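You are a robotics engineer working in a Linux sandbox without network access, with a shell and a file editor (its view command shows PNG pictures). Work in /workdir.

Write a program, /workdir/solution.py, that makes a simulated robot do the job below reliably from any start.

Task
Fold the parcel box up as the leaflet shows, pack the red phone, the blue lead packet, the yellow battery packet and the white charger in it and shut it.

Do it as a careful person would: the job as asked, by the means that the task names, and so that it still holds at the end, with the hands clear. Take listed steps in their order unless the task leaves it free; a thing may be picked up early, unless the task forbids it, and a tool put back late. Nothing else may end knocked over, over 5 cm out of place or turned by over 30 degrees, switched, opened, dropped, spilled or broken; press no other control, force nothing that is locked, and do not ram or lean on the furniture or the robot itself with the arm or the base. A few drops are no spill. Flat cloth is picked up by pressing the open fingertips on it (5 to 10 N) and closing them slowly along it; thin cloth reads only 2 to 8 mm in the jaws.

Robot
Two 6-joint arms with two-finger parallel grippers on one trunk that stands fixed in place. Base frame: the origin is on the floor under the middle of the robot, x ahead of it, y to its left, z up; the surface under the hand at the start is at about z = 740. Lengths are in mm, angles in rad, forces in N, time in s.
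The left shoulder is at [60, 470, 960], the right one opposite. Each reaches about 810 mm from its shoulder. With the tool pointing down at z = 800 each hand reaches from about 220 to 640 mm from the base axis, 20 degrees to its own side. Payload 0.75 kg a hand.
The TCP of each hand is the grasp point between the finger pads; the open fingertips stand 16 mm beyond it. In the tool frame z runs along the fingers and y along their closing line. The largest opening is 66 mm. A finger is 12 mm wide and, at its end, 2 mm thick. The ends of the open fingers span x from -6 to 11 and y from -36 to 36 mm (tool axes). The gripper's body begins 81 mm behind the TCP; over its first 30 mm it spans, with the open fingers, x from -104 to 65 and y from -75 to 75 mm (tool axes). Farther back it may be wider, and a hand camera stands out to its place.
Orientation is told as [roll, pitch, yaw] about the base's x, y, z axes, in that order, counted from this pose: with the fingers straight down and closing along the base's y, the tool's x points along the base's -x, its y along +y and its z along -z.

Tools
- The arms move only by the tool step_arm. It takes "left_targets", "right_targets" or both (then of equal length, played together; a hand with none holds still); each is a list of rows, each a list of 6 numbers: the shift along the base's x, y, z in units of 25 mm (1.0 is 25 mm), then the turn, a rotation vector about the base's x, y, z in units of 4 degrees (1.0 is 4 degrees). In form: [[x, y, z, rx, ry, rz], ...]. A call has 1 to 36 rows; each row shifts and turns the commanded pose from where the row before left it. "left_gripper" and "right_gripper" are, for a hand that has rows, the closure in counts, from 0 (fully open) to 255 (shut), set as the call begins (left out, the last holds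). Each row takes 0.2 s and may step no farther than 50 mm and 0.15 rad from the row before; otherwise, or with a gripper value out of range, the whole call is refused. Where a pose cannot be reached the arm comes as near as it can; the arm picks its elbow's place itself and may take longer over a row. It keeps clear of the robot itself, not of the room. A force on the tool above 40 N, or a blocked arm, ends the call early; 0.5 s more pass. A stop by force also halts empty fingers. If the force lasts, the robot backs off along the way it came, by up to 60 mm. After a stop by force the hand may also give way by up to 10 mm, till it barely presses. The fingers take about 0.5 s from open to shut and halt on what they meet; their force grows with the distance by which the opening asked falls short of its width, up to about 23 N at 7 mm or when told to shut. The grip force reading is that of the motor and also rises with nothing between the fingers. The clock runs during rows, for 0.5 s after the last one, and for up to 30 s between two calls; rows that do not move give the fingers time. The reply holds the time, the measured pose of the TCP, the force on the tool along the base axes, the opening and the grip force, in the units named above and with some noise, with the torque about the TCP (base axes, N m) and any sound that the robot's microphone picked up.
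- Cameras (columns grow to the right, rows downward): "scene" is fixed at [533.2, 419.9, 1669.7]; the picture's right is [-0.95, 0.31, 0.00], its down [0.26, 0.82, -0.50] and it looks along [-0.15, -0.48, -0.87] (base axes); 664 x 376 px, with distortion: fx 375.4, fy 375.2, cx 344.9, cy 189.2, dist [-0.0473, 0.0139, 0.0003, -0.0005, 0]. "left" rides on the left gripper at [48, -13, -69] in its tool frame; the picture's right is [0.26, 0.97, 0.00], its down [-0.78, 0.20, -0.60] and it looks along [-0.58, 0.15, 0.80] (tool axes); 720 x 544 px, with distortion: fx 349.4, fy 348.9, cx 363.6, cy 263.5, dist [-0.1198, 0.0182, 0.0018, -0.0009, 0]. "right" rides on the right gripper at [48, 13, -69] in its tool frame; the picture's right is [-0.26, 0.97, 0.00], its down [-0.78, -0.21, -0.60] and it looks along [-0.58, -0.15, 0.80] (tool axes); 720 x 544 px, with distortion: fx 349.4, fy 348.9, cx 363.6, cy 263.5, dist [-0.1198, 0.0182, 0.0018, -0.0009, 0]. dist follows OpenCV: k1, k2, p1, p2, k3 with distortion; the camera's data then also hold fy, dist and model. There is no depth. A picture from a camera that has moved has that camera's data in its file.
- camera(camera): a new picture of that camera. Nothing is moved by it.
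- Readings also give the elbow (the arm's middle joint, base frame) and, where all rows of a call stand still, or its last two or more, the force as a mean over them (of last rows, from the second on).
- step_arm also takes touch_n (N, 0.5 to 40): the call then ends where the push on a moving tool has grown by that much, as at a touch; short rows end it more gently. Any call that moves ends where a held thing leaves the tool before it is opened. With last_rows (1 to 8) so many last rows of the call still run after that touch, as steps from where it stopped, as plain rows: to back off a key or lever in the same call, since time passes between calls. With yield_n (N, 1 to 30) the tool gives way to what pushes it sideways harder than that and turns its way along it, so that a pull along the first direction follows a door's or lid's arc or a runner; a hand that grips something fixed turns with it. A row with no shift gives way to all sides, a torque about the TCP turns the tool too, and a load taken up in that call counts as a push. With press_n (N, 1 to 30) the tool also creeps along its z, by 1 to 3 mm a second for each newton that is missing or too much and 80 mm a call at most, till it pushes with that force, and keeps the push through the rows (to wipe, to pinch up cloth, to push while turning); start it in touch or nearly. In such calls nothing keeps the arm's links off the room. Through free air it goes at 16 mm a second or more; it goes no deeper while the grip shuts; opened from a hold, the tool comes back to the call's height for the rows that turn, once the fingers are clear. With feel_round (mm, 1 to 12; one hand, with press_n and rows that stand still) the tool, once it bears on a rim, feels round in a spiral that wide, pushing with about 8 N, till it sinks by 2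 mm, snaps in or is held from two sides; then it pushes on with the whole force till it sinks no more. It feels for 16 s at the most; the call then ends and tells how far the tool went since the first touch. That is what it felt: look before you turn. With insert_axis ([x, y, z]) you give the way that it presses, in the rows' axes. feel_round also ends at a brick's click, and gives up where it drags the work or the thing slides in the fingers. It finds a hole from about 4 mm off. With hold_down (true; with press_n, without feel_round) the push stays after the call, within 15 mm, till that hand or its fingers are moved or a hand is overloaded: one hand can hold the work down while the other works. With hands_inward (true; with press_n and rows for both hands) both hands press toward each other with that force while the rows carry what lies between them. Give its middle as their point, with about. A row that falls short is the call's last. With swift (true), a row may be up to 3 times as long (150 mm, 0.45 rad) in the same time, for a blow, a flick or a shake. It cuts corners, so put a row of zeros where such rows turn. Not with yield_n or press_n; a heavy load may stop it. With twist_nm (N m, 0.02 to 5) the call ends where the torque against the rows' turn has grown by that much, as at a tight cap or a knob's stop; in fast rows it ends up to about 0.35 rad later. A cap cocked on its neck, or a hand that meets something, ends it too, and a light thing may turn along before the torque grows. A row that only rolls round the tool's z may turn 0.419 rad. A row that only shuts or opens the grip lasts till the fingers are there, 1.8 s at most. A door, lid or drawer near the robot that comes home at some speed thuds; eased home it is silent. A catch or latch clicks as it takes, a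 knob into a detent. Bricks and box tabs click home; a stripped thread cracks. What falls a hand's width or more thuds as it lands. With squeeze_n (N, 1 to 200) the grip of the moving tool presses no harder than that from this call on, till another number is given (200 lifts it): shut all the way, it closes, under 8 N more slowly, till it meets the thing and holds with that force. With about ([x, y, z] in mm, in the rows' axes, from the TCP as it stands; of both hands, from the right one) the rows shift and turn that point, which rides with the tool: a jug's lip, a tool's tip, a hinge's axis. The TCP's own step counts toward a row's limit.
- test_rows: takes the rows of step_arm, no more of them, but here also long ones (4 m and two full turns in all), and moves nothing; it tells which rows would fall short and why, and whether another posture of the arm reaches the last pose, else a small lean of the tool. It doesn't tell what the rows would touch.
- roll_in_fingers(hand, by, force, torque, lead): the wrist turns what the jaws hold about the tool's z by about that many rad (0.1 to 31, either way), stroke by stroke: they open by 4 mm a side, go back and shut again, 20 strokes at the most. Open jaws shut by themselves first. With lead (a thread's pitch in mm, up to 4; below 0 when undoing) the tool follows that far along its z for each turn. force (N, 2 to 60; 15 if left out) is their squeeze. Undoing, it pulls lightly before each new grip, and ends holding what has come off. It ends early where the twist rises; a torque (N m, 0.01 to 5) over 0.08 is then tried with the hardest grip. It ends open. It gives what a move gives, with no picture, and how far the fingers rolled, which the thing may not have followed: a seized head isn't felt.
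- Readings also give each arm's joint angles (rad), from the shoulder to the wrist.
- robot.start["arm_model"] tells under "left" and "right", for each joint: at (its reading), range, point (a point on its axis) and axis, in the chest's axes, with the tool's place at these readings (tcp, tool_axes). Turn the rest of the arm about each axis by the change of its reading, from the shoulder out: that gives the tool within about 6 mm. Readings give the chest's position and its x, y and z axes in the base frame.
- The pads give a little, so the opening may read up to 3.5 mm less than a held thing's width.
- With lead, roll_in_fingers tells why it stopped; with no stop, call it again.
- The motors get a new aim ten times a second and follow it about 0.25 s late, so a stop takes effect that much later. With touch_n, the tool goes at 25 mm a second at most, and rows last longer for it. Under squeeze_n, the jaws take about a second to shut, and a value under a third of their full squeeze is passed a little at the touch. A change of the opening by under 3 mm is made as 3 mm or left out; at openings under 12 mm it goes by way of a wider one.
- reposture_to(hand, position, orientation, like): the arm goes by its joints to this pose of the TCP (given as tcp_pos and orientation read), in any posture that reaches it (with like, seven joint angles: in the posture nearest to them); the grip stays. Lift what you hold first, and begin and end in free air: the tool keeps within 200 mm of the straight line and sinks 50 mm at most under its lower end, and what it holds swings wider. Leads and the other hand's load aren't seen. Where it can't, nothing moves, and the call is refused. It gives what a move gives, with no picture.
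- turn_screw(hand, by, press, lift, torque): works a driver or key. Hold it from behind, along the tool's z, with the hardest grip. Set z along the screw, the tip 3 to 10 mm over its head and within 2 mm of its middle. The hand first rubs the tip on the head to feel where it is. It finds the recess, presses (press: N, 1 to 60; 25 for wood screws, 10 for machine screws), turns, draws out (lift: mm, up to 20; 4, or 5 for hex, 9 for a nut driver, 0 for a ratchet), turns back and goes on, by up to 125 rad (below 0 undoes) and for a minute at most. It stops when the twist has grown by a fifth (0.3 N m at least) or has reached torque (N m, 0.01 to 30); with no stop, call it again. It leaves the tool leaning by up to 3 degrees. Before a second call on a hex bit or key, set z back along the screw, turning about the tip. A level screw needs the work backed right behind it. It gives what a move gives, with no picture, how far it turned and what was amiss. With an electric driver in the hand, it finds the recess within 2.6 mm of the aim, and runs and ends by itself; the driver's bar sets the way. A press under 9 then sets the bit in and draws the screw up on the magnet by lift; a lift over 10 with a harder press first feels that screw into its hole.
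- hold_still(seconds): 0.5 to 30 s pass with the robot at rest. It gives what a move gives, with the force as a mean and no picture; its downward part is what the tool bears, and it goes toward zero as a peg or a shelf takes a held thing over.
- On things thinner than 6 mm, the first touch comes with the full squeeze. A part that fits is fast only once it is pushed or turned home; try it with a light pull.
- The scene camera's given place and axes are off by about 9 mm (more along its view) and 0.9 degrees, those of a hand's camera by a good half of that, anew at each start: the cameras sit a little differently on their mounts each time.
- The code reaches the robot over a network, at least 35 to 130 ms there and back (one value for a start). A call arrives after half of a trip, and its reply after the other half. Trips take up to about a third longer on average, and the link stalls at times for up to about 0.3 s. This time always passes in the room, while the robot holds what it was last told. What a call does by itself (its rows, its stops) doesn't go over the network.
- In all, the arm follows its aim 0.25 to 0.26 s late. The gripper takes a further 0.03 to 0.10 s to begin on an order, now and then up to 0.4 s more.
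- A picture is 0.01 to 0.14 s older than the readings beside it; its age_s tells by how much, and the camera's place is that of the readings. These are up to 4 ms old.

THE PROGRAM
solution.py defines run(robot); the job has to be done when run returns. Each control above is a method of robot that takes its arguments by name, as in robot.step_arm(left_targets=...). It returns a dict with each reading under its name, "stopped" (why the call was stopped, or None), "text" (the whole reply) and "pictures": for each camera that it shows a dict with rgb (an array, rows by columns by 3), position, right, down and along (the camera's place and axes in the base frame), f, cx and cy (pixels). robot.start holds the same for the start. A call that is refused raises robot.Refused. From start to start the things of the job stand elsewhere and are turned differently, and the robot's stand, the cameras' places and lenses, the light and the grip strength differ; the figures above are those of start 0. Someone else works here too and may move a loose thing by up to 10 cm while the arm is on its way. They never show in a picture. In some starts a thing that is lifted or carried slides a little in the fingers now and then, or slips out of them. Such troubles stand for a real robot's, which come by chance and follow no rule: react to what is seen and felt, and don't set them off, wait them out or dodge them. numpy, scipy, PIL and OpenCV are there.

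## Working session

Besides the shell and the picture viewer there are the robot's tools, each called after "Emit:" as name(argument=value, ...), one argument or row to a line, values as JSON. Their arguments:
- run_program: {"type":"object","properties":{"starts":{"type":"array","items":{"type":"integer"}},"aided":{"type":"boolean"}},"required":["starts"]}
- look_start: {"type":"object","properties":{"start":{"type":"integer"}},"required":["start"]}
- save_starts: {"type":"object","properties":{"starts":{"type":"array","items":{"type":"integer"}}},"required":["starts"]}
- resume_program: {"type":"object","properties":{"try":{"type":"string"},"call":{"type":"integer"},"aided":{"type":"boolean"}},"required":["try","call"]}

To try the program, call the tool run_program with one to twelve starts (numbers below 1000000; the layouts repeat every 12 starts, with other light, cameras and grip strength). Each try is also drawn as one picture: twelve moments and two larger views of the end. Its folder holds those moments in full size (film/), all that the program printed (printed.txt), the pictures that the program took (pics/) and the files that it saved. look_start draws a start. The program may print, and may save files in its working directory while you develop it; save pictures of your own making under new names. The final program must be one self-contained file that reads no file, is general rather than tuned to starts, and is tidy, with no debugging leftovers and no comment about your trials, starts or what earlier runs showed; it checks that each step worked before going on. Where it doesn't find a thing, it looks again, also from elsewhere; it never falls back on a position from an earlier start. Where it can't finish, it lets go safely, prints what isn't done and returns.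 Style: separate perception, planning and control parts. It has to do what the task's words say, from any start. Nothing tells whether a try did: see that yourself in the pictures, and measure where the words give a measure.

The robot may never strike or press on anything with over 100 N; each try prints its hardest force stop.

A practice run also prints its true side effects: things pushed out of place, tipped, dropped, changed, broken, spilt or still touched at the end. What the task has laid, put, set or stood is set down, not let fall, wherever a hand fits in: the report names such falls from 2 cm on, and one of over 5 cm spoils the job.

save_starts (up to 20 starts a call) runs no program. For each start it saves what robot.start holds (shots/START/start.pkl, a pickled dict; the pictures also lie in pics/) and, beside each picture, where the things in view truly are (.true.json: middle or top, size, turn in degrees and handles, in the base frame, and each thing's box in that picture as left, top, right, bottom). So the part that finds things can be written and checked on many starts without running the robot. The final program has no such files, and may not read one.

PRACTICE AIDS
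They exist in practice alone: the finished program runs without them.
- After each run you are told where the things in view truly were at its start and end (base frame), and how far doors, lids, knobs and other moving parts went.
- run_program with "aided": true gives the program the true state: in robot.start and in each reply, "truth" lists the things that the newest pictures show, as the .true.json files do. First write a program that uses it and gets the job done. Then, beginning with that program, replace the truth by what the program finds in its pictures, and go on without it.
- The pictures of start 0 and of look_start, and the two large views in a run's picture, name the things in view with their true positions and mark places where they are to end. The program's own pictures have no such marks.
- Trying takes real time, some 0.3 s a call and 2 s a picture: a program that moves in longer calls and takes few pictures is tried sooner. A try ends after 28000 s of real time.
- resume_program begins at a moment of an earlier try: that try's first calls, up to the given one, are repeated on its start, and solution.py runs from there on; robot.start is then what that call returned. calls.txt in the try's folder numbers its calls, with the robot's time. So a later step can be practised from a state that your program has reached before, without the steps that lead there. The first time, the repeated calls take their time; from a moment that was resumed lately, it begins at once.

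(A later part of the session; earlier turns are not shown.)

```bash
cd /workdir && sed -n 341,660p src/b_perception.py
```

```text
        self.x = np.zeros(STATE_SIZE)
        self.x[HEIGHT] = TABLE
        self.P = np.diag(np.r_[CALIBRATION_SIGMA, CALIBRATION_SIGMA, 30, 30, 8, 3, [0.3] * len(HINGES)] ** 2)
        self.postures = {}
        self.table = TableMap()
        self.things, self.packed = {}, {}
        self.unsure = {}

    @property
    def spot(self):
        return self.x[SPOT].copy()

    @property
    def frame(self):
        return on_table(self.x[SPOT], self.x[HEIGHT])

    def calibration(self, side):
        return self.x[ARM[side]]

    def angle(self, hinge):
        return self.x[HINGE[hinge]]

    def angles(self, x=None):
        return dict(zip(HINGES, (self.x if x is None else x)[HEIGHT + 1:]))

    def doubt(self, hinge):
        return np.sqrt(self.P[HINGE[hinge], HINGE[hinge]])

    def box_bodies(self, x=None):
        x = self.x if x is None else x
        poses = panel_poses(self.angles(x), on_table(x[SPOT], x[HEIGHT]))
        return [(PANELS[name].solid, poses[name]) for name in PANELS]

    def thing_bodies(self):
        return [(THING_SOLIDS[name], on_table(spot, self.x[HEIGHT])) for name, spot in self.things.items()]

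    def packed_bodies(self, x):
        frame = on_table(x[SPOT], x[HEIGHT])
        return [(THING_SOLIDS[name], compose(frame, on_table(spot, CARD))) for name, spot in self.packed.items()]

    def loosen(self, index, sigma):
        index = np.arange(STATE_SIZE)[index]
        self.P[index, index] += np.square(sigma)

    def expect(self, hinge, angle, sigma):
        """Replaces what is known of a hinge."""
        k = HINGE[hinge]
        self.P[k], self.P[:, k] = 0, 0
        self.x[k], self.P[k, k] = angle, sigma ** 2

    def suppose(self, ranges):
        """Takes note of the (lowest, likeliest, highest) angles that hinges may have after work on them."""
        for hinge, (low, likely, high) in ranges.items():
            self.expect(hinge, likely, max((high - low) / 4, 2))
            self.unsure.pop(hinge, None)
            if high > low:
                self.unsure[hinge] = low, high

    def jostle(self):
        """Allows for what a touch of the box may do to it."""
        self.loosen(SPOT, (2.5, 2.5, 0.8))
        self.loosen(slice(HEIGHT + 1, None), np.where(np.abs(self.x[HEIGHT + 1:]) > 5, 1.5, 0.3))

    def mask_robot(self, view, load=None):
        camera = view.camera(self.calibration(view.side))
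        bodies = {side: hand_bodies(tip_pose(side, view.joints[side], self.calibration(side)), view.widths[side])
                  for side in SIDES}
        held = [(load[0], compose(bodies[view.side][-1][1], load[1]))] if load else []
        own = view.covered(camera, bodies[view.side][:4] + held)
        other = view.covered(camera, bodies[OTHER[view.side]] + [(DECK, Pose(np.zeros(3), np.eye(3)))])
        black = (view.light < np.log(150)) & (np.abs(view.warm) < 0.08)
        near = grow(own | other, 25)
        view.hidden = grow(own | other | ~view.framed | grow(shrink(black & near, 3), 3), 4)

    def take_in(self, view, load=None):
        """Readies the belief for a new view: what was left of the arm's error fades with the change of posture."""
        q = view.joints[view.side]
        fade = np.exp(-np.linalg.norm((q - self.postures.get(view.side, q)) * [2, 2, 2, 1, 1, 0.5]))
        rest = np.arange(STATE_SIZE)[ARM[view.side]][REST.start:]
        self.x[rest] *= fade
        self.P[rest] *= fade
        self.P[:, rest] *= fade
        self.loosen(rest, CALIBRATION_SIGMA[REST.start:] * np.sqrt(1.02 - fade ** 2))
        self.postures[view.side] = q
        self.mask_robot(view, load)

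    def pixel_rates(self, view, x, edges, on_box):
        """How far each edge point moves along its normal, in pixels, for a change of each part of the state."""
        calibration = x[ARM[view.side]]
        camera = view.camera(calibration)
        slope = edges.normal * view.focal
        local = np.c_[slope, -(edges.normal * (edges.uv - view.centre)).sum(1)] / edges.depth[:, None]
        pull = local @ camera.R.T
        twists = []
        for k, sigma in enumerate(CALIBRATION_SIGMA * 1e-3):
            moved = view.camera(calibration + sigma * np.eye(26)[k])
            twists.append(np.r_[moved.p - camera.p, turn_vector(moved.R @ camera.R.T)] / sigma)
        rates = np.zeros((len(pull), STATE_SIZE))
        rates[:, ARM[view.side]] = -np.c_[pull, np.cross(edges.points - camera.p, pull)] @ np.array(twists).T
        if not on_box:
            rates[:, ARM[view.side]] *= np.isin(np.arange(26), np.arange(CAMERA.start, CAMERA_TURN.stop))
            return rates
        frame = on_table(x[SPOT], x[HEIGHT])
        rates[:, SPOT] = np.c_[pull[:, :2], np.radians(np.cross(edges.points - frame.p, pull)[:, 2])]
        rates[:, HEIGHT] = pull[:, 2]
        poses, names = panel_poses(self.angles(x), frame), np.array(list(PANELS))[edges.owner]
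        for name in HINGES:
            hinge, axis = place(poses[name], [PANELS[name].hinge])[0], poses[name].R @ PANELS[name].axis
            rates[:, HINGE[name]] = np.radians(np.cross(edges.points - hinge, pull) @ axis) * np.isin(names, carried_by(name))
        return rates

    def fit(self, view, measure, start, reaches, on_box=True):
        """The state and covariance that best explain the edges that measure(x, reach) finds."""
        x, P = start.copy(), self.P
        for reach in reaches:
            edges, offsets, strength = measure(x, reach)
            if len(edges.uv) < 4:
                break
            J = self.pixel_rates(view, x, edges, on_box)
            spread = np.clip(2 * np.sqrt(((J @ self.P) * J).sum(1)), 2.5, reach)
            miss, peak = best_offsets(offsets, strength, spread)
            mm = view.focal[0] / edges.depth
            alike = np.unique(edges.edge, return_inverse=True, return_counts=True)
            variance = (0.6 ** 2 + (0.2 * mm) ** 2 + alike[2][alike[1]] * (0.3 * mm) ** 2) * np.where(edges.on_table, 1, 2.5)
            weight = np.clip(peak - 0.7, 0, 1) / variance
            width = np.maximum(0.25 * spread, 0.7 * mm + 0.5)
            origin, residual = x, miss
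            for _ in range(4):
                trust = weight / (1 + (residual / width) ** 2) ** (1 if reach > 6 else 2)
                P = np.linalg.solve(np.eye(STATE_SIZE) + self.P @ (J.T * trust) @ J, self.P)
                x = self.x + P @ (J.T * trust) @ (miss + J @ (origin - self.x))
                residual = miss - J @ (x - origin)
        return x, (P + P.T) / 2

    def fit_fingers(self, view):
        """Places the camera on the hand by the outlines of the open fingers."""
        def measure(x, reach):
            calibration = x[ARM[view.side]]
            tip = tip_pose(view.side, view.joints[view.side], calibration)
            bodies = [(FINGER_ENDS[sign], finger_pose(tip, sign, view.widths[view.side])) for sign in (-1, 1)]
            edges = trace_edges(view, view.camera(calibration), bodies, (0, 1), TableMap())
            edges = Edges(*(a[(edges.points - tip.p) @ tip.R[:, 2] > -32] for a in edges))
            offsets = np.arange(-reach - 3, reach + 4)
            light = sample(view.light, edges.uv[:, None] + offsets[:, None] * edges.normal[:, None])
            dark_within = ndimage.minimum_filter1d(light, 7, axis=1) < np.log(230)
            rise = ndimage.gaussian_filter1d(np.exp(light), 1.0, axis=1, order=1)
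            return edges, offsets, dark_within * rise / 12

        view.hidden = ~view.framed
        self.x, self.P = self.fit(view, measure, self.x, (36, 24, 14, 8, 5, 3), on_box=False)
        self.mask_robot(view)

    def fit_box(self, view, start, reaches, ignore=()):
        owners = [k for k, name in enumerate(PANELS) if name not in ignore]

        def measure(x, reach):
            edges = trace_edges(view, view.camera(x[ARM[view.side]]), self.box_bodies(x), owners, self.table)
            return edges, *edge_profiles(view, edges, reach)

        return self.fit(view, measure, start, reaches)

    def support(self, view, x, names=tuple(PANELS)):
        """For each visible edge point of the panels, how well (0 to 1) the picture bears it out."""
        owners = [k for k, name in enumerate(PANELS) if name in names]
        edges = trace_edges(view, view.camera(x[ARM[view.side]]), self.box_bodies(x), owners, self.table)
        if not len(edges.uv):
            return edges, np.zeros(0)
        offsets, strength = edge_profiles(view, edges, 3)
        return edges, np.clip((strength * np.exp(-0.5 * (offsets / 3) ** 2)).max(1) / 1.5 - 0.33, 0, 1)

    def card_evidence(self, view, step):
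        """The view's card colour, thinned out. The floor's colour is much the same, only a little less yellow."""
        card = cv2.blur(view.card(), (step, step))[::step, ::step]
        if self.table.bare is None:
            yellow = cv2.blur(view.green, (15, 15))[::step, ::step]
            return np.minimum(card, card * np.clip((yellow - 0.002) / 0.004, 0, 1) + (card < 0))
        uv = np.stack(np.meshgrid(np.arange(0, view.shape[1], step), np.arange(0, view.shape[0], step)), -1)
        camera = view.camera(self.calibration(view.side))
        return np.where(self.table.lies_behind(camera.p, view.rays(camera, uv)), card, np.minimum(card, 0.3 * card))

    def misfit(self, view, x):
        """The share of the box's area in the picture on which picture and state clearly disagree."""
        camera = view.camera(x[ARM[view.side]])
        card = self.card_evidence(view, 4) * ~grow(view.covered(camera, self.packed_bodies(x) + self.thing_bodies(), 4), 3)
        model = view.covered(camera, self.box_bodies(x), 4)
        wrong = shrink(model & (card < -0.5), 1).sum()
        if self.table.bare is not None:
            wrong += shrink(~model & (card > 0.5), 1).sum()
        return wrong / max((model & (card != 0)).sum(), 500)

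    def search_spots(self, views, shifts, turns, count):
        """The distinct spots, of all the shifts and turns, at which the box best covers the card in the views."""
        evidence = [(view, view.camera(self.calibration(view.side)), self.card_evidence(view, 8)) for view in views]
        poses = panel_poses(self.angles())
        bodies = [(PANELS[name].solid, poses[name]) for name in PANELS]

        def score(spot):
            frame, total = on_table(spot, self.x[HEIGHT]), 0
            for view, camera, card in evidence:
                mask = view.covered(Pose((camera.p - frame.p) @ frame.R, frame.R.T @ camera.R), bodies, 8)
                total += card[mask].sum() - 0.7 * np.maximum(card[grow(mask, 4) & ~mask], 0).sum()
            return total

        def distinct(spots, shift, angle):
            kept = []
            for spot in spots:
                if all(np.hypot(*(spot - other)[:2]) > shift or abs(wrap(spot[2] - other[2])) > angle for other in kept):
                    kept.append(spot)
            return kept

        spots = sorted((self.spot + spot for spot in itertools.product(shifts, shifts, turns)), key=score, reverse=True)
        peaks = [climb(score, spot, [(20, 20, 8), (8, 8, 3), (3, 3, 1)])
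                 for spot in distinct(spots[:150], 70, 25)[:3 * count]]
        return distinct([spot for spot, _ in sorted(peaks, key=lambda peak: -peak[1])], 30, 15)[:count]

    def search_hinge(self, view, x, hinge, low, high, unsure):
        """The angle between low and high that the view bears out best, and by how much it beats distant ones."""
        names = [name for name in carried_by(hinge)
                 if not any(name in carried_by(other) for other in unsure if other in carried_by(hinge)[1:])]
        skipped = [name for other in unsure if other != hinge for name in carried_by(other) if name not in names]
        camera, card = view.camera(x[ARM[view.side]]), self.card_evidence(view, 3)
        angles, scores, trial = np.arange(low, high + 1, 2.0), [], x.copy()
        for trial[HINGE[hinge]] in angles:
            bodies = [body for name, body in zip(PANELS, self.box_bodies(trial)) if name not in skipped]
            edges, borne = self.support(view, trial, names)
            scores.append((borne - 0.45).sum() + card[view.covered(camera, bodies, 3)].sum() / 40)
        scores = np.array(scores) - 0.5 * ((angles - self.angle(hinge)) / max(self.doubt(hinge), 10)) ** 2
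        best = scores.argmax()
        return angles[best], scores[best] - scores[np.abs(angles - angles[best]) > 9].max(initial=scores.min())

    def update(self, view):
        """Corrects the belief by a view; returns how many edge points bear the result out, none if it fits badly."""
        unsure = {hinge: self.unsure[hinge] for hinge in HINGES if hinge in self.unsure}
        saved = self.x.copy(), self.P.copy()
        for lost in (False, True):
            waiting = dict(unsure)
            loose = [name for hinge in unsure for name in carried_by(hinge)]
            if lost:
                self.x[SPOT] = self.search_spots([view], (-80, -40, 0, 40, 80), (-16, 0, 16), 1)[0]
                self.loosen(SPOT, (15, 15, 5))
            x = self.x
            if unsure:
                x = self.fit_box(view, x, (24, 14, 8, 5), loose)[0]
                for hinge, (low, high) in unsure.items():
                    x[HINGE[hinge]], lead = self.search_hinge(view, x, hinge, low, high, waiting)
                    if lead > 2:
                        self.expect(hinge, x[HINGE[hinge]], 4)
                        del waiting[hinge]
                loose = [name for hinge in waiting for name in carried_by(hinge)]
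            x, P = self.fit_box(view, x, (10, 6, 4, 3) if unsure else (28, 18, 11, 7, 4, 3), loose)
            edges, borne = self.support(view, x, [name for name in PANELS if name not in loose])
            outline = borne[edges.on_table]
            if self.misfit(view, x) < (0.15 if loose else 0.04) and outline.sum() + 2 > 0.7 * len(outline):
                self.x, self.P, self.unsure = x, P, waiting
                return borne.sum()
            self.x, self.P = saved[0].copy(), saved[1].copy()
        return 0

    def find_blank(self, views):
        """Looks for the flat blank anywhere before the robot; returns how many edge points bear it out."""
        self.x[SPOT] = 420, -60, 180
        for view in views:
            self.mask_robot(view)
        prior, results = (self.x.copy(), self.P.copy()), []

        def go_through(x, P, count):
            self.x, self.P, self.postures, total = x.copy(), P.copy(), {}, 0
            shown = [len(self.support(view, x)[1]) for view in views]
            for k in np.argsort(shown)[::-1][:count]:
                if shown[k] > 15:
                    self.take_in(views[k])
                    total += self.update(views[k])
            return total, self.x, self.P

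        richest = sorted(views, key=lambda view: (view.card() > 0).sum())[-4:]
        for spot in self.search_spots(richest, range(-180, 181, 60), range(-180, 180, 20), 3):
            prior[0][SPOT] = spot
            results.append(go_through(*prior, 4))
        x = max(results, key=lambda result: result[0])[1]
        return go_through(x, prior[1] * 0.5, len(views))[0]

    def sightings(self, views):
        for view in views:
            self.mask_robot(view)
        return [(view, view.camera(self.calibration(view.side))) for view in views]

    def map_table(self, views):
        self.table.survey(self.sightings(views), self.box_bodies(), self.thing_bodies(), self.x[HEIGHT])

    def find_on_table(self, name, views):
        """Looks for a thing on the table, beside the box and the other things; returns whether it was seen."""
        others = [body for other, body in zip(self.things, self.thing_bodies()) if other != name] + self.box_bodies()[:1]

        def allowed(point):
            free = all(solid.distance((point * [1, 1, 0] + [0, 0, pose.p[2]] - pose.p) @ pose.R) > 8 for solid, pose in others)
            return free and self.table.at(self.table.inset, point) > -50

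        spot = find_thing(name, self.sightings(views), self.x[HEIGHT], allowed)
        if spot is not None:
            before = self.things.get(name, spot)[2]
            self.things[name] = np.r_[spot[:2], before + wrap(2 * (spot[2] - before)) / 2]
        return spot is not None

    def find_in_box(self, name, views):
        """Looks for a thing on the floor of the box; returns whether it was seen."""
        frame = self.frame

        def allowed(point):
            return (np.abs((point - frame.p) @ frame.R)[:2] < (SIDE_X, BACK_Y)).all()

        spot = find_thing(name, self.sightings(views), self.x[HEIGHT] + CARD, allowed)
        if spot is not None:
            self.packed[name] = np.r_[(spot[:2] - frame.p[:2]) @ frame.R[:2, :2], spot[2] - self.spot[2]]
            self.things.pop(name, None)
        return spot is not None
```

```bash
cd /workdir && cat src/c_moves.py
```

```text
# ======================================================================================
# Planning: what the hands do at each fold
#
# A script is a generator of the actions below, told in the box frame. It reads the hinge angles from a dict that
# is kept up to date while it runs, so the same script can be rehearsed and then performed.
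# ======================================================================================

# A pose of the tip, and a force to push with at a point of the tip frame.
Aim = namedtuple("Aim", "p R force point")
# Goes to an aim through free air and looks at the box from there.
Approach = namedtuple("Approach", "side aim grip")
# Follows the aims at pace (mm a row) and stays for wait (s). A free move ends out of touch.
Move = namedtuple("Move", "side aims grip squeeze pace wait free", defaults=(None, None, 8, 0, False))
# Presses harder, along the aim's force at first, till the hand is at the aim, and stays there.
Push = namedtuple("Push", "side aim wait")
# Presses a panel onto the table with both fingertips and stays so.
Hold = namedtuple("Hold", "side panel x y azimuth lean spin width force", defaults=(0, OPEN, 22))
# Takes a hand out of the way.
Leave = namedtuple("Leave", "side")
# Tells for some hinges the lowest, likeliest and highest angle that they may have now.
Expect = namedtuple("Expect", "ranges")
# Looks, from elsewhere if need be, till these hinges' angles are known.
Look = namedtuple("Look", "side hinges", defaults=((),))
# Picks a thing up from wherever it lies.
Take = namedtuple("Take", "name grasp")

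MIDDLE = (TIP_MIDDLE, 0, 0)
SHUT = 0.0
SKIN = CARD / 2


def aim_at(p, R, point=MIDDLE, force=(0, 0, 0)):
    """The aim that puts a point of the tip frame at p, pushing there with the force."""
    return Aim(np.asarray(p, float) - R @ point, R, np.asarray(force, float), np.asarray(point, float))


def carried(frame, aim):
    return Aim(*compose(frame, aim), frame.R @ aim.force, aim.point)


def raised(aim, height):
    return Aim(aim.p + height * UP, aim.R, np.zeros(3), aim.point)


def tool(azimuth, lean=0, spin=0):
    """The fingers lean toward the azimuth, their closing line level; with no spin the camera looks that way too."""
    return yaw(azimuth) @ pitch(-lean) @ yaw(spin) @ DOWN


def along(radius, angle, behind=0.0):
    """The point (u, z) that far along a panel raised by the angle, and behind it on its outer side."""
    c, s = cos_sin(angle)
    return np.array([radius * c + behind * s, radius * s - behind * c])


class Plane:
    """Aims in the upright plane across a hinge: u runs outward from the hinge, z up from it.

    The fingers close along u. Roll tips the wrist inward; pad tells how far outward from between the fingers
    the meant point lies; flip turns the hand half round."""

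    def __init__(self, side, hinge, azimuth, flip):
        self.side, self.azimuth, self.flip = side, azimuth, flip
        self.origin, self.outward = np.r_[hinge, SKIN], np.r_[cos_sin(azimuth), 0]

    def aim(self, point, roll, pad, push=(0, 0)):
        R = yaw(self.azimuth) @ pitch(-roll) @ tool(90 * self.flip)
        return aim_at(self.origin + point[0] * self.outward + point[1] * UP, R, (TIP_MIDDLE, -self.flip * pad, 0),
                      push[0] * self.outward + push[1] * UP)


def flattened(hold):
    """The hinges that a hold takes down with it."""
    return [name for name in ("back wall", "lid") if hold.panel in carried_by(name)]


def hold_aim(hold, angles, gap=0.0, force=0.0):
    corner = (TIP_MIDDLE if not hold.lean else TIP_BACK if hold.spin else TIP_FRONT, 0, 0)
    point = place(panel_poses(angles)[hold.panel], [(hold.x, hold.y, CARD + gap)])[0] if angles else (hold.x, hold.y, CARD + gap)
    return aim_at(point, tool(hold.azimuth, hold.lean, hold.spin), corner, (0, 0, -force))


def landing(angles, hold):
    """Brings a hand down for a hold."""
    def at(share, gap=0.0, force=0.0):
        return hold_aim(hold, {name: share * angles[name] for name in flattened(hold)}, gap, force)

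    yield Approach(hold.side, raised(at(1, 8), 55), hold.width)
    yield Move(hold.side, [at(1, 8)], pace=12, free=True)
    if sum(angles[name] for name in flattened(hold)) > 3:
        yield Move(hold.side, [at(share) for share in (1, 0.8, 0.6, 0.4, 0.2, 0.05)], pace=10)
    yield Move(hold.side, [at(0), at(0, 0, hold.force)], pace=4)
    yield Expect({name: (0, 0, 0) for name in flattened(hold) if angles[name] > 1})


def pinch_up(angles, hinge, plane, length, inset, roll=32):
    """Starts a crease: one fingertip presses just inside it, the other squeezes the panel's edge and lifts it."""
    side, span = plane.side, length + inset - 2

    def at(roll, width, force=0, rise=0, pull=0):
        return plane.aim((-inset - 1, SKIN + rise), roll, -width / 2 - 1, (-pull, -force))

    if angles[hinge] < 7:
        yield Approach(side, at(-2, OPEN, rise=45), OPEN)
    for _ in range(3):
        if angles[hinge] >= 7:
            return
        yield Move(side, [at(-2, OPEN, rise=8)], pace=12, free=True)
        yield Move(side, [at(-2, OPEN), at(-2, OPEN, 20)], pace=3)
        yield Move(side, [at(-2, span + 2, 22, pull=4)], span - 18, 18, wait=0.8)
        yield Move(side, [at(0.6 * roll, span - 1, 22, pull=4), at(roll, span - 3, 22, pull=4)], wait=2)
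        yield Move(side, [at(0.7 * roll, span, 8), at(0.4 * roll, span, 4)], squeeze=6)
        yield Move(side, [at(0.2 * roll, OPEN, rise=3), at(-2, OPEN, rise=8), at(-2, OPEN, rise=45)], OPEN, free=True)
        yield Expect({hinge: (-2, 14, 36)})
        yield Look(side, [hinge])
    if angles[hinge] < 7:
        raise Trouble(f"the {hinge} does not come up")


def sweep_over(plane, length, start, end, radius, width=OPEN, roll=-2):
    """Takes a raised panel by its edge with the outer finger's pad, and over to the end angle."""
    def at(point):
        return plane.aim(point, roll, width / 2)

    edge = along(length, start)
    beside = np.array([edge[0] + 9, max(edge[1] - 12, 1)])
    yield Approach(plane.side, at((beside[0], edge[1] + 32)), width)
    yield Move(plane.side, [at(beside + (0, 10))], pace=12, free=True)
    path = [beside]
    for angle in [*np.arange(start, end - 3, 10), end]:
        if angle <= 90:
            u, z = along(length - 7, angle)
            path.append((u, max(z - 1.5 * (length - 7 - radius), 1)))
        else:
            path.append(along(radius, angle, SKIN))
    yield Move(plane.side, [at(point) for point in path], pace=9)


def overfold(angles, hinge, plane, length, upright, rest):
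    """Folds a panel so far past the rest angle that it springs back to it."""
    radius, end = length - 12, min((rest + 1) / 0.6, 172)
    yield from sweep_over(plane, length, angles[hinge], end, radius)
    yield Push(plane.side, plane.aim(along(radius, end, SKIN), -2, OPEN / 2, along(1, end + 90)), 6)
    back = [along(radius, angle, 3) for angle in np.arange(end - 20, 105, -20)]
    back += [(-upright, radius), (-upright, length + 8), (15, length + 45)]
    yield Move(plane.side, [plane.aim(point, -2, OPEN / 2) for point in back], pace=14, free=True)
    yield Expect({hinge: (50, rest, 120)})


def fold_side(angles, sx, hold, flip):
    name, ears = side_name(sx), [ear_name(sx, sy) for sy in (1, -1)]
    plane = Plane(OTHER[hold.side], (sx * SIDE_X, -52 * np.sign(hold.y)), 90 - 90 * sx, flip)
    rest = 90.5 if angles[name] < 70 else 93
    yield hold
    yield from pinch_up(angles, name, plane, SIDE_LENGTH, 5.5)
    yield from overfold(angles, name, plane, SIDE_LENGTH, 8, rest)
    yield Expect({ear: (-50, -20, 6) for ear in ears})
    yield Look(plane.side, [name])


def fold_ear(angles, sx, sy, hold, lean):
    """Swings an ear in with one finger, then pinches it against its side so that it comes to rest square."""
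    side, name, R = OTHER[hold.side], ear_name(sx, sy), tool(-90 * sy, lean)

    def at(inward, forward, pad, height=15):
        point = (sx * (SIDE_X - inward), sy * (EAR_Y - forward), height)
        return aim_at(point, R, (TIP_BACK, sx * sy * pad, 0))

    def behind_ear(angle, gap=SKIN, height=15):
        reach, inward = along(42, angle, gap)
        return at(inward, -reach, OPEN / 2, height)

    yield hold
    yield Look(side, [name])
    if angles[name] < 50:
        yield Approach(side, behind_ear(angles[name], 14, 85), OPEN)
        yield Move(side, [behind_ear(angles[name], 14)], pace=12, free=True)
        yield Move(side, [behind_ear(angle) for angle in np.linspace(angles[name], 108, 9)], pace=10, wait=1.2)
        yield Move(side, [at(40, -66, OPEN / 2)], pace=12)
    else:
        yield Approach(side, at(30, -66, -OPEN / 2, 85), OPEN)
    yield Move(side, [at(30, forward, -OPEN / 2) for forward in (-66, 0, 30)], pace=12)
    yield Move(side, [at(10 - SKIN, 38, 0)], 20, wait=6)
    straighten = [at(inward, 45, OPEN / 2, height) for inward, height in ((-8, 45), (4, 45), (4, 45), (-4, 50), (-4, 100))]
    yield Move(side, [at(20, 45, 0), *straighten], OPEN, pace=12, free=True)
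    yield Expect({side_name(sx): (70, 89, 104), name: (-40, 89, 120)})
    yield Look(side, [side_name(sx), name])


def crease_inner_wall(angles, hold, flip):
    """Folds the inner wall flat onto the front wall, which breaks both creases of the wall's top."""
    side = OTHER[hold.side]
    yield hold
    yield from pinch_up(angles, "inner wall", Plane(side, (0, TOP_Y), -90, flip), TOP_Y - INNER_EDGE, 1, 25)
    plane = Plane(side, (0, INNER_Y), -90, flip)
    yield from sweep_over(plane, INNER_Y - INNER_EDGE, angles["wall top"] + angles["inner wall"], 85, 38)

    def at(angle, force=0):
        return plane.aim(along(34, angle) + (0, 2), -5, 11, (0, -force))

    yield Move(side, [at(85)], 22, wait=0.4)
    yield Move(side, [*map(at, range(105, 166, 15)), at(177, 4), at(177, 16)], pace=10, wait=5)
    yield Move(side, [*map(at, (170, 150, 120, 100)), plane.aim((-6, 100), -5, 11)], pace=14, free=True)
    yield Expect({"wall top": (8, 10, 12), "inner wall": (30, 89, 120)})
    yield Look(side, ["inner wall"])


def strip_point(wall, top, inner, radius, behind=0.0):
    """A point of the inner wall, seen from the front crease; the angles are counted from the table."""
    return along(FRONT_Y - TOP_Y, wall) + along(TOP_Y - INNER_Y, top) + along(radius, inner, behind)


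def raise_front_wall(angles, hold, flip):
    """Takes the upright inner wall by its faces and pulls the front wall up by it."""
    side = OTHER[hold.side]
    plane = Plane(side, (0, FRONT_Y), -90, flip)

    def at(wall, inner=90, force=0, rise=0):
        return plane.aim(strip_point(wall, wall + 8, inner, 35) + (0, rise), inner - 90, 0, along(force, wall + 90))

    yield hold
    wall, inner = angles["front wall"], angles["front wall"] + angles["wall top"] + angles["inner wall"]
    yield Approach(side, raised(at(wall, (inner + 90) / 2), 60), OPEN)
    yield Move(side, [at(wall, (inner + 90) / 2)], free=True)
    yield Move(side, [at(wall)], SHUT, wait=1.2)
    pulls = [(5, 90, 4), (15, 90, 7), (30, 90, 5), (45, 90, 4), (60, 90, 3), (75, 88, 3), (85, 86, 3)]
    yield Move(side, [at(*pull) for pull in pulls if pull[0] > wall], pace=6, wait=3)
    yield Move(side, [at(60), at(50)], pace=10)
    yield Move(side, [at(50), at(50), plane.aim((15, 85), 0, 0), plane.aim((15, 135), -5, 0)], OPEN, pace=15, free=True)
    yield Expect({"front wall": (0, 46, 76), "inner wall": (0, 32, 110)})
    yield Look(side, ["front wall", "inner wall"])


def lock_front_wall(angles, hold, flip, sx, press_flip):
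    """Rolls the inner wall over the ears, pinches the double wall, and presses its tabs home with the other hand."""
    side, helper = OTHER[hold.side], hold.side
    plane = Plane(side, (0, FRONT_Y), -90, flip)

    def on_inner_wall(wall, inner, gap=0):
        return plane.aim(along(56, wall) + along(40, inner, gap), -18, -OPEN / 2 - 2)

    def on_top(height, force=0):
        return Plane(helper, (sx * 88, FRONT_Y + 4.5), 90 + 90 * sx, press_flip).aim((0, 60 + height), 26, 0, (0, -force))

    yield hold
    wall, inner = angles["front wall"], angles["front wall"] + angles["wall top"] + angles["inner wall"]
    yield Approach(side, raised(on_inner_wall(wall, inner, 20), 45), OPEN)
    yield Move(side, [on_inner_wall(wall, inner, 20)], pace=15, free=True)
    turns = [(wall + 5, inner), (70, 110), (85, 140), (88, 165), (88, 185)]
    yield Move(side, [on_inner_wall(max(wall, pair[0]), pair[1]) for pair in turns if pair[1] >= inner])
    for width, height, roll in ((55, 37, -18), (45, 37, -18), (41, 28, -18), (35, 24, -14), (27, 22, -8), (18, 20, -3)):
        yield Move(side, [plane.aim((SKIN + max(width - 45, 0), height), roll, width / 2, (-5, -3))], width, wait=0.4)
    yield Move(side, [plane.aim((SKIN, 20), 0, 5, (-2, 0))], SHUT, wait=1.4)
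    pinch = plane.aim((-1, 22), 0, 4, (0, -8))
    yield Move(side, [pinch], wait=0.4)
    yield Expect({"front wall": (90, 90, 90), "wall top": (57, 57, 57), "inner wall": (122, 122, 122)})
    yield Approach(helper, on_top(25), SHUT)
    yield Move(helper, [on_top(8)], free=True)
    yield Move(helper, [on_top(0), on_top(-1, 10), on_top(-2, 20)], pace=4, wait=0.4)
    for squeeze in (14, 8):
        yield Move(side, [pinch], SHUT, squeeze, wait=0.6)
    yield Move(helper, [on_top(-3, 26)], pace=4, wait=0.4)
    yield Move(side, [plane.aim((-3.3, 22), 0, 0)], 30, wait=0.4)
    yield Move(helper, [on_top(-3), on_top(25)], pace=12, free=True)
    yield Leave(helper)
    yield Move(side, [plane.aim((-3.3, 115), 0, 0)], pace=15, free=True)
    yield Expect({"wall top": (84, 84, 84), "front wall": (30, 90, 94), "inner wall": (96, 96, 96)})
    yield Look(side, ["front wall"])


def lid_point(wall, lid, radius, behind=SKIN):
    """A point of the lid, seen from the back crease; lid is the angle of its own crease."""
    return along(LID_Y - BACK_Y, wall) + along(radius, wall + lid, behind)


def raise_back_wall(angles, hold, flip):
    """Scoops the lid up by its flap till the back wall stands and the lid's crease is broken."""
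    side = OTHER[hold.side]
    plane = Plane(side, (0, BACK_Y), 90, flip)
    yield hold
    if angles["back wall"] + angles["lid"] < 4:
        yield from pinch_up(angles, "flap", Plane(side, (0, FLAP_Y), 90, flip), FLAP_EDGE - FLAP_Y, 10)
    start = angles["back wall"] + 0.75 * angles["lid"]
    below = max(start - 5, 0)
    yield Approach(side, plane.aim(along(270, start) + (0, 40), -30, OPEN / 2), OPEN)
    yield Move(side, [plane.aim(along(269, below) + (0, rise), -42, OPEN / 2) for rise in (14, 3)], free=True)
    swing = [plane.aim(along(np.interp(angle, (0, 50), (242, 232)), angle) + (0, 2), np.interp(angle, (20, 70), (-42, -20)),
                       OPEN / 2) for angle in np.linspace(below, 90, 13)]
    yield Move(side, swing, pace=10)

    def at(lid):
        return plane.aim(lid_point(90, lid, 177, 0), -20 - 0.3 * lid, 17)

    yield Move(side, [at(0)], 34, wait=0.4)
    yield Move(side, [*map(at, range(8, 41, 8))], wait=3)
    back = [plane.aim(along(radius, angle), -20, 17) for radius, angle in ((232, 80), (232, 70), (300, 65))]
    yield Move(side, [at(20), at(0), *back], pace=14, free=True)
    yield Expect({"back wall": (0, 42, 70), "lid": (0, 16, 36), "flap": (0, 19, 40)})
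    yield Look(side, ["back wall", "lid"])


def fold_wing(angles, sx, hold, flip):
    name, plane = wing_name(sx), Plane(OTHER[hold.side], (sx * WING_X, 250), 90 - 90 * sx, flip)
    yield hold
    yield from pinch_up(angles, name, plane, WING_LENGTH, 11)
    yield from overfold(angles, name, plane, WING_LENGTH, 12, 101)
    yield Look(plane.side, [name])


def fold_flap(angles, hold, flip):
    side, length = OTHER[hold.side], FLAP_EDGE - FLAP_Y
    plane = Plane(side, (0, FLAP_Y), 90, flip)

    def at(point, force=0):
        return plane.aim(point, -25, 12, (-force, 0))

    def at_edge(angle, depth, force=0, gap=0):
        return at(along(length, angle) + (0.47 * depth + gap, -depth), force)

    yield hold
    yield from pinch_up(angles, "flap", plane, length, 10)
    start = angles["flap"]
    depth = min(9, along(length, start)[1] - 2)
    yield Approach(side, raised(at_edge(start, depth, gap=12), 50), 24)
    yield Move(side, [at_edge(start, depth, gap=12)], pace=12, free=True)
    rise = [at_edge(start, depth, 3), *(at_edge(angle, 9, 3) for angle in (22, 35, 50) if angle > start + 3)]
    yield Move(side, rise + [at(along(37, angle, SKIN), 2) for angle in (65, 80, 95, 108)], pace=7, wait=4)
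    yield Move(side, [at((8, 40)), at((22, 62)), at((40, 110))], pace=12, free=True)
    yield Expect({"flap": (10, 60, 90)})
    yield Look(side, ["flap"])


def flap_point(wall, lid, flap, radius, behind=SKIN):
    return lid_point(wall, lid, FLAP_Y - LID_Y, 0) + along(radius, wall + lid + flap, behind)


def lift_lid(angles, side, flip):
    """Takes the flat lid up by its flap; let go from above, it stays high enough for a finger to get under it."""
    plane = Plane(side, (0, BACK_Y), 90, flip)

    def at(wall, lid, flap, radius=32):
        return plane.aim(flap_point(wall, lid, flap, radius, 0), wall + lid + flap - 90, 0)

    now = np.array([angles["back wall"], angles["lid"], angles["flap"]])
    top = np.array([36, 15, now[2] - 8])
    yield Approach(side, at(*now, 85), 44)
    now = np.array([angles["back wall"], angles["lid"], angles["flap"]])
    yield Move(side, [at(*now, 60), at(*now)], free=True)
    yield Move(side, [at(*now)], SHUT, wait=1)
    yield Move(side, [at(*(now + share * (top - now))) for share in np.linspace(0.2, 1, 5)], wait=2)
    yield Move(side, [at(*top), at(*top), at(*top, 70), at(*top, 110)], OPEN, pace=12, free=True)
    yield Expect({"back wall": (0, 18, 50), "lid": (0, 13, 36), "flap": (20, now[2], 90)})
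    yield Look(side, ["back wall", "lid"])


def shut_lid(angles, side, flip, back_flip):
    """One hand brings the lid forward and backs the box; the other takes the lid's corner and tucks the flap in."""
    backer = OTHER[side]
    back, front = Plane(backer, (0, BACK_Y), 90, back_flip), Plane(side, (0, BACK_Y), 90, flip)

    def before_box(y, z):
        return aim_at((0, y, z), tool(90, 62), (TIP_BACK, 0, 0))

    def behind_lid(wall, lid, radius, roll, gap=SKIN):
        return back.aim(lid_point(wall, lid, radius, gap), roll, -OPEN / 2 - 2)

    def astride(lid, flap, on_lid, on_flap, rise=0):
        upper, lower = lid_point(90, lid, FLAP_Y - LID_Y - on_lid), flap_point(90, lid, flap, on_flap)
        span = upper - lower
        return front.aim((upper + lower) / 2 + (0, rise), np.degrees(np.arctan2(span[1], span[0])), 0), np.hypot(*span)

    def on_lid(lid, roll, width, force=0):
        return front.aim(lid_point(90, lid, 125), roll, width / 2, (0, -force))

    for _ in range(2):
        if angles["back wall"] + angles["lid"] < 18:
            yield from lift_lid(angles, backer, back_flip)
    if angles["back wall"] + angles["lid"] < 18:
        raise Trouble("the lid does not come up")
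    yield Approach(side, before_box(-135, 85), 30)
    yield Move(side, [before_box(-110, 42), before_box(-84, 40)], free=True)
    wall, lid = angles["back wall"], angles["lid"]
    if wall + lid < 65:
        radius = np.interp(wall + lid, (20, 50), (135, 110))
        outside = back.aim(lid_point(wall, lid, radius, 12) + (75, 15), -62, -OPEN / 2 - 2)
        yield Approach(backer, outside, OPEN)
        yield Move(backer, [behind_lid(wall, lid, radius, -62, 12), behind_lid(wall, lid, radius, -62)], pace=10)
        yield Move(backer, [behind_lid(wall + share * (60 - wall), lid + share * (18 - lid), radius - 20 * share, -62)
                            for share in (0.33, 0.66, 1)], pace=10)
    else:
        yield Approach(backer, behind_lid(wall, lid, 70, -46, 40), OPEN)
        yield Move(backer, [behind_lid(wall, lid, 60, -46, 8)], pace=10)
    yield Move(backer, [behind_lid(*pose, -46) for pose in ((75, 22, 70), (90, 30, 50), (90, 45, 50), (90, 60, 50))], wait=1)
    yield Expect({"back wall": (90, 90, 90), "lid": (34, 52, 70), "flap": (20, angles["flap"], 90)})
    yield Move(side, [before_box(-135, 45), before_box(-165, 110)], pace=14, free=True)
    yield Look(side, ["lid", "flap"])
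    yield Approach(side, astride(angles["lid"], angles["flap"], 32, 38, 40)[0], OPEN)
    lid, flap = angles["lid"], angles["flap"]
    yield Move(side, [astride(lid, flap, 32, 38, 5)[0]], free=True)
    tuck = [((lid + 60) / 2, (flap + 74) / 2, 32, 37), (59, 80, 33, 36), (61, 95, 34, 35), (63, 110, 35, 33),
            (69, 110, 35, 31), (73, 107, 35, 29), (78, 101, 35, 24)]
    for stage in tuck:
        aim, width = astride(*stage)
        yield Move(side, [aim], width, pace=5, wait=0.2)
    yield Move(side, [on_lid(80, 8, 42)])
    yield Move(side, [on_lid(81, 8, OPEN)], OPEN, wait=0.4)
    yield Move(side, [on_lid(90, 5, OPEN), on_lid(90, 5, OPEN, 8)], pace=4, wait=4)
    yield Expect({"back wall": (90, 90, 90), "lid": (92, 92, 92), "flap": (87, 87, 87)})
    yield Move(backer, [behind_lid(70, 50, 80, -46, 20), behind_lid(50, 50, 120, -35, 40)], pace=10, free=True)
    yield Move(side, [on_lid(90, 5, OPEN), raised(on_lid(90, 5, OPEN), 110)], pace=12, free=True)
    yield Leave(backer)
    yield Expect({"back wall": (60, 89, 92), "lid": (30, 93, 100)})
    yield Look(side, ["back wall", "lid"])


# ---- things ----

Grasp = namedtuple("Grasp", "side azimuth lean spin")
CARRY, PULL_OPENING = 75.0, 22.0


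def grasp_aim(name, grasp, rise=0.0, force=0.0):
    """The aim for holding a thing across its width, in the thing's frame."""
    point = (0, 0, THINGS[name].size[2] / 2 - 2 + rise)
    return aim_at(point, tool(grasp.azimuth, grasp.lean, grasp.spin), force=(0, 0, -force))


def pull_aim(name, grasp, rise=0.0, force=0.0):
    """The aim for pressing the fingertips on a thing's top, in the thing's frame."""
    return aim_at((0, 0, THINGS[name].size[2] + rise), tool(grasp.azimuth, grasp.lean, grasp.spin),
                  (TIP_BACK if grasp.spin else TIP_FRONT, 0, 0), (0, 0, -force))


def grasp_opening(name):
    return min(THINGS[name].size[0] + 18, OPEN)


def berth_frame(name):
    return on_table((*THINGS[name].berth, 0), CARD)


def set_down(name, grasp, frame):
    def at(rise, force=0):
        return carried(frame, grasp_aim(name, grasp, rise, force))

    yield Move(grasp.side, [at(CARRY), at(28)], pace=10, free=True)
    yield Move(grasp.side, [at(0), at(0, 3)], pace=4)
    yield Move(grasp.side, [at(0)], THINGS[name].size[0] + 4, wait=0.4)
    yield Move(grasp.side, [at(110)], pace=10, free=True)


def stow(angles, name, take, azimuth):
    put = take._replace(azimuth=azimuth)
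    yield Take(name, take)
    yield Approach(put.side, carried(berth_frame(name), grasp_aim(name, put, CARRY)), None)
    yield from set_down(name, put, berth_frame(name))


# ---- the leaflet's steps: the least angles that show each to be done, and the scripts that can do it ----

Step = namedtuple("Step", "name least options")
FLIPS = (1, -1)


def variants(script, *choices):
    return [lambda angles, chosen=chosen: script(angles, *chosen) for chosen in itertools.product(*choices)]


def side_step(sx):
    holds = [Hold(side, "base", -18 * sx, 68 * HANDED[side], -90 * HANDED[side], lean) for lean in (33, 24) for side in SIDES]
    return Step(f"fold up the {side_name(sx)}", {side_name(sx): 85}, variants(fold_side, [sx], holds, FLIPS))


def ear_step(sx, sy):
    side, wall = ("left", "front wall") if sy > 0 else ("right", "back wall")
    holds = [Hold(side, wall, 0, -108 * sy, 90 * sy, lean) for lean in (30, 20)]
    return Step(f"turn in the {ear_name(sx, sy)}", {ear_name(sx, sy): 82}, variants(fold_ear, [sx], [sy], holds, (30, 24)))


def front_steps():
    near, far = ([Hold("right", "base", 0, y, -90, lean, 0, 12) for lean in (33, 25)] for y in (20, 76))
    return [Step("crease the inner wall", {"inner wall": 55}, variants(crease_inner_wall, near, FLIPS)),
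            Step("raise the front wall", {"front wall": 28}, variants(raise_front_wall, near, FLIPS)),
            Step("lock the front wall", {"front wall": 83}, variants(lock_front_wall, far, FLIPS, FLIPS, FLIPS))]


def back_step():
    holds = [Hold("left", "base", 0, 8, 90, lean, 180) for lean in (33, 25)]
    return Step("raise the back wall", {"back wall": 22, "lid": 7}, variants(raise_back_wall, holds, FLIPS))


def lid_steps():
    def holds(x):
        return [Hold("left", "lid", x, 164, 90, lean) for lean in (33, 25)]

    wings = [Step(f"fold in the {wing_name(sx)}", {wing_name(sx): 93}, variants(fold_wing, [sx], holds(-8 * sx), FLIPS))
             for sx in (1, -1)]
    return [*wings, Step("crease the tuck flap", {"flap": 45}, variants(fold_flap, holds(8), FLIPS)),
            Step("shut the lid", {"back wall": 82, "lid": 86}, variants(shut_lid, ["left"], FLIPS, FLIPS))]


FOLDING = [side_step(1), side_step(-1), *(ear_step(sx, sy) for sy in (1, -1) for sx in (1, -1)), *front_steps(), back_step()]
CLOSING = lid_steps()
```

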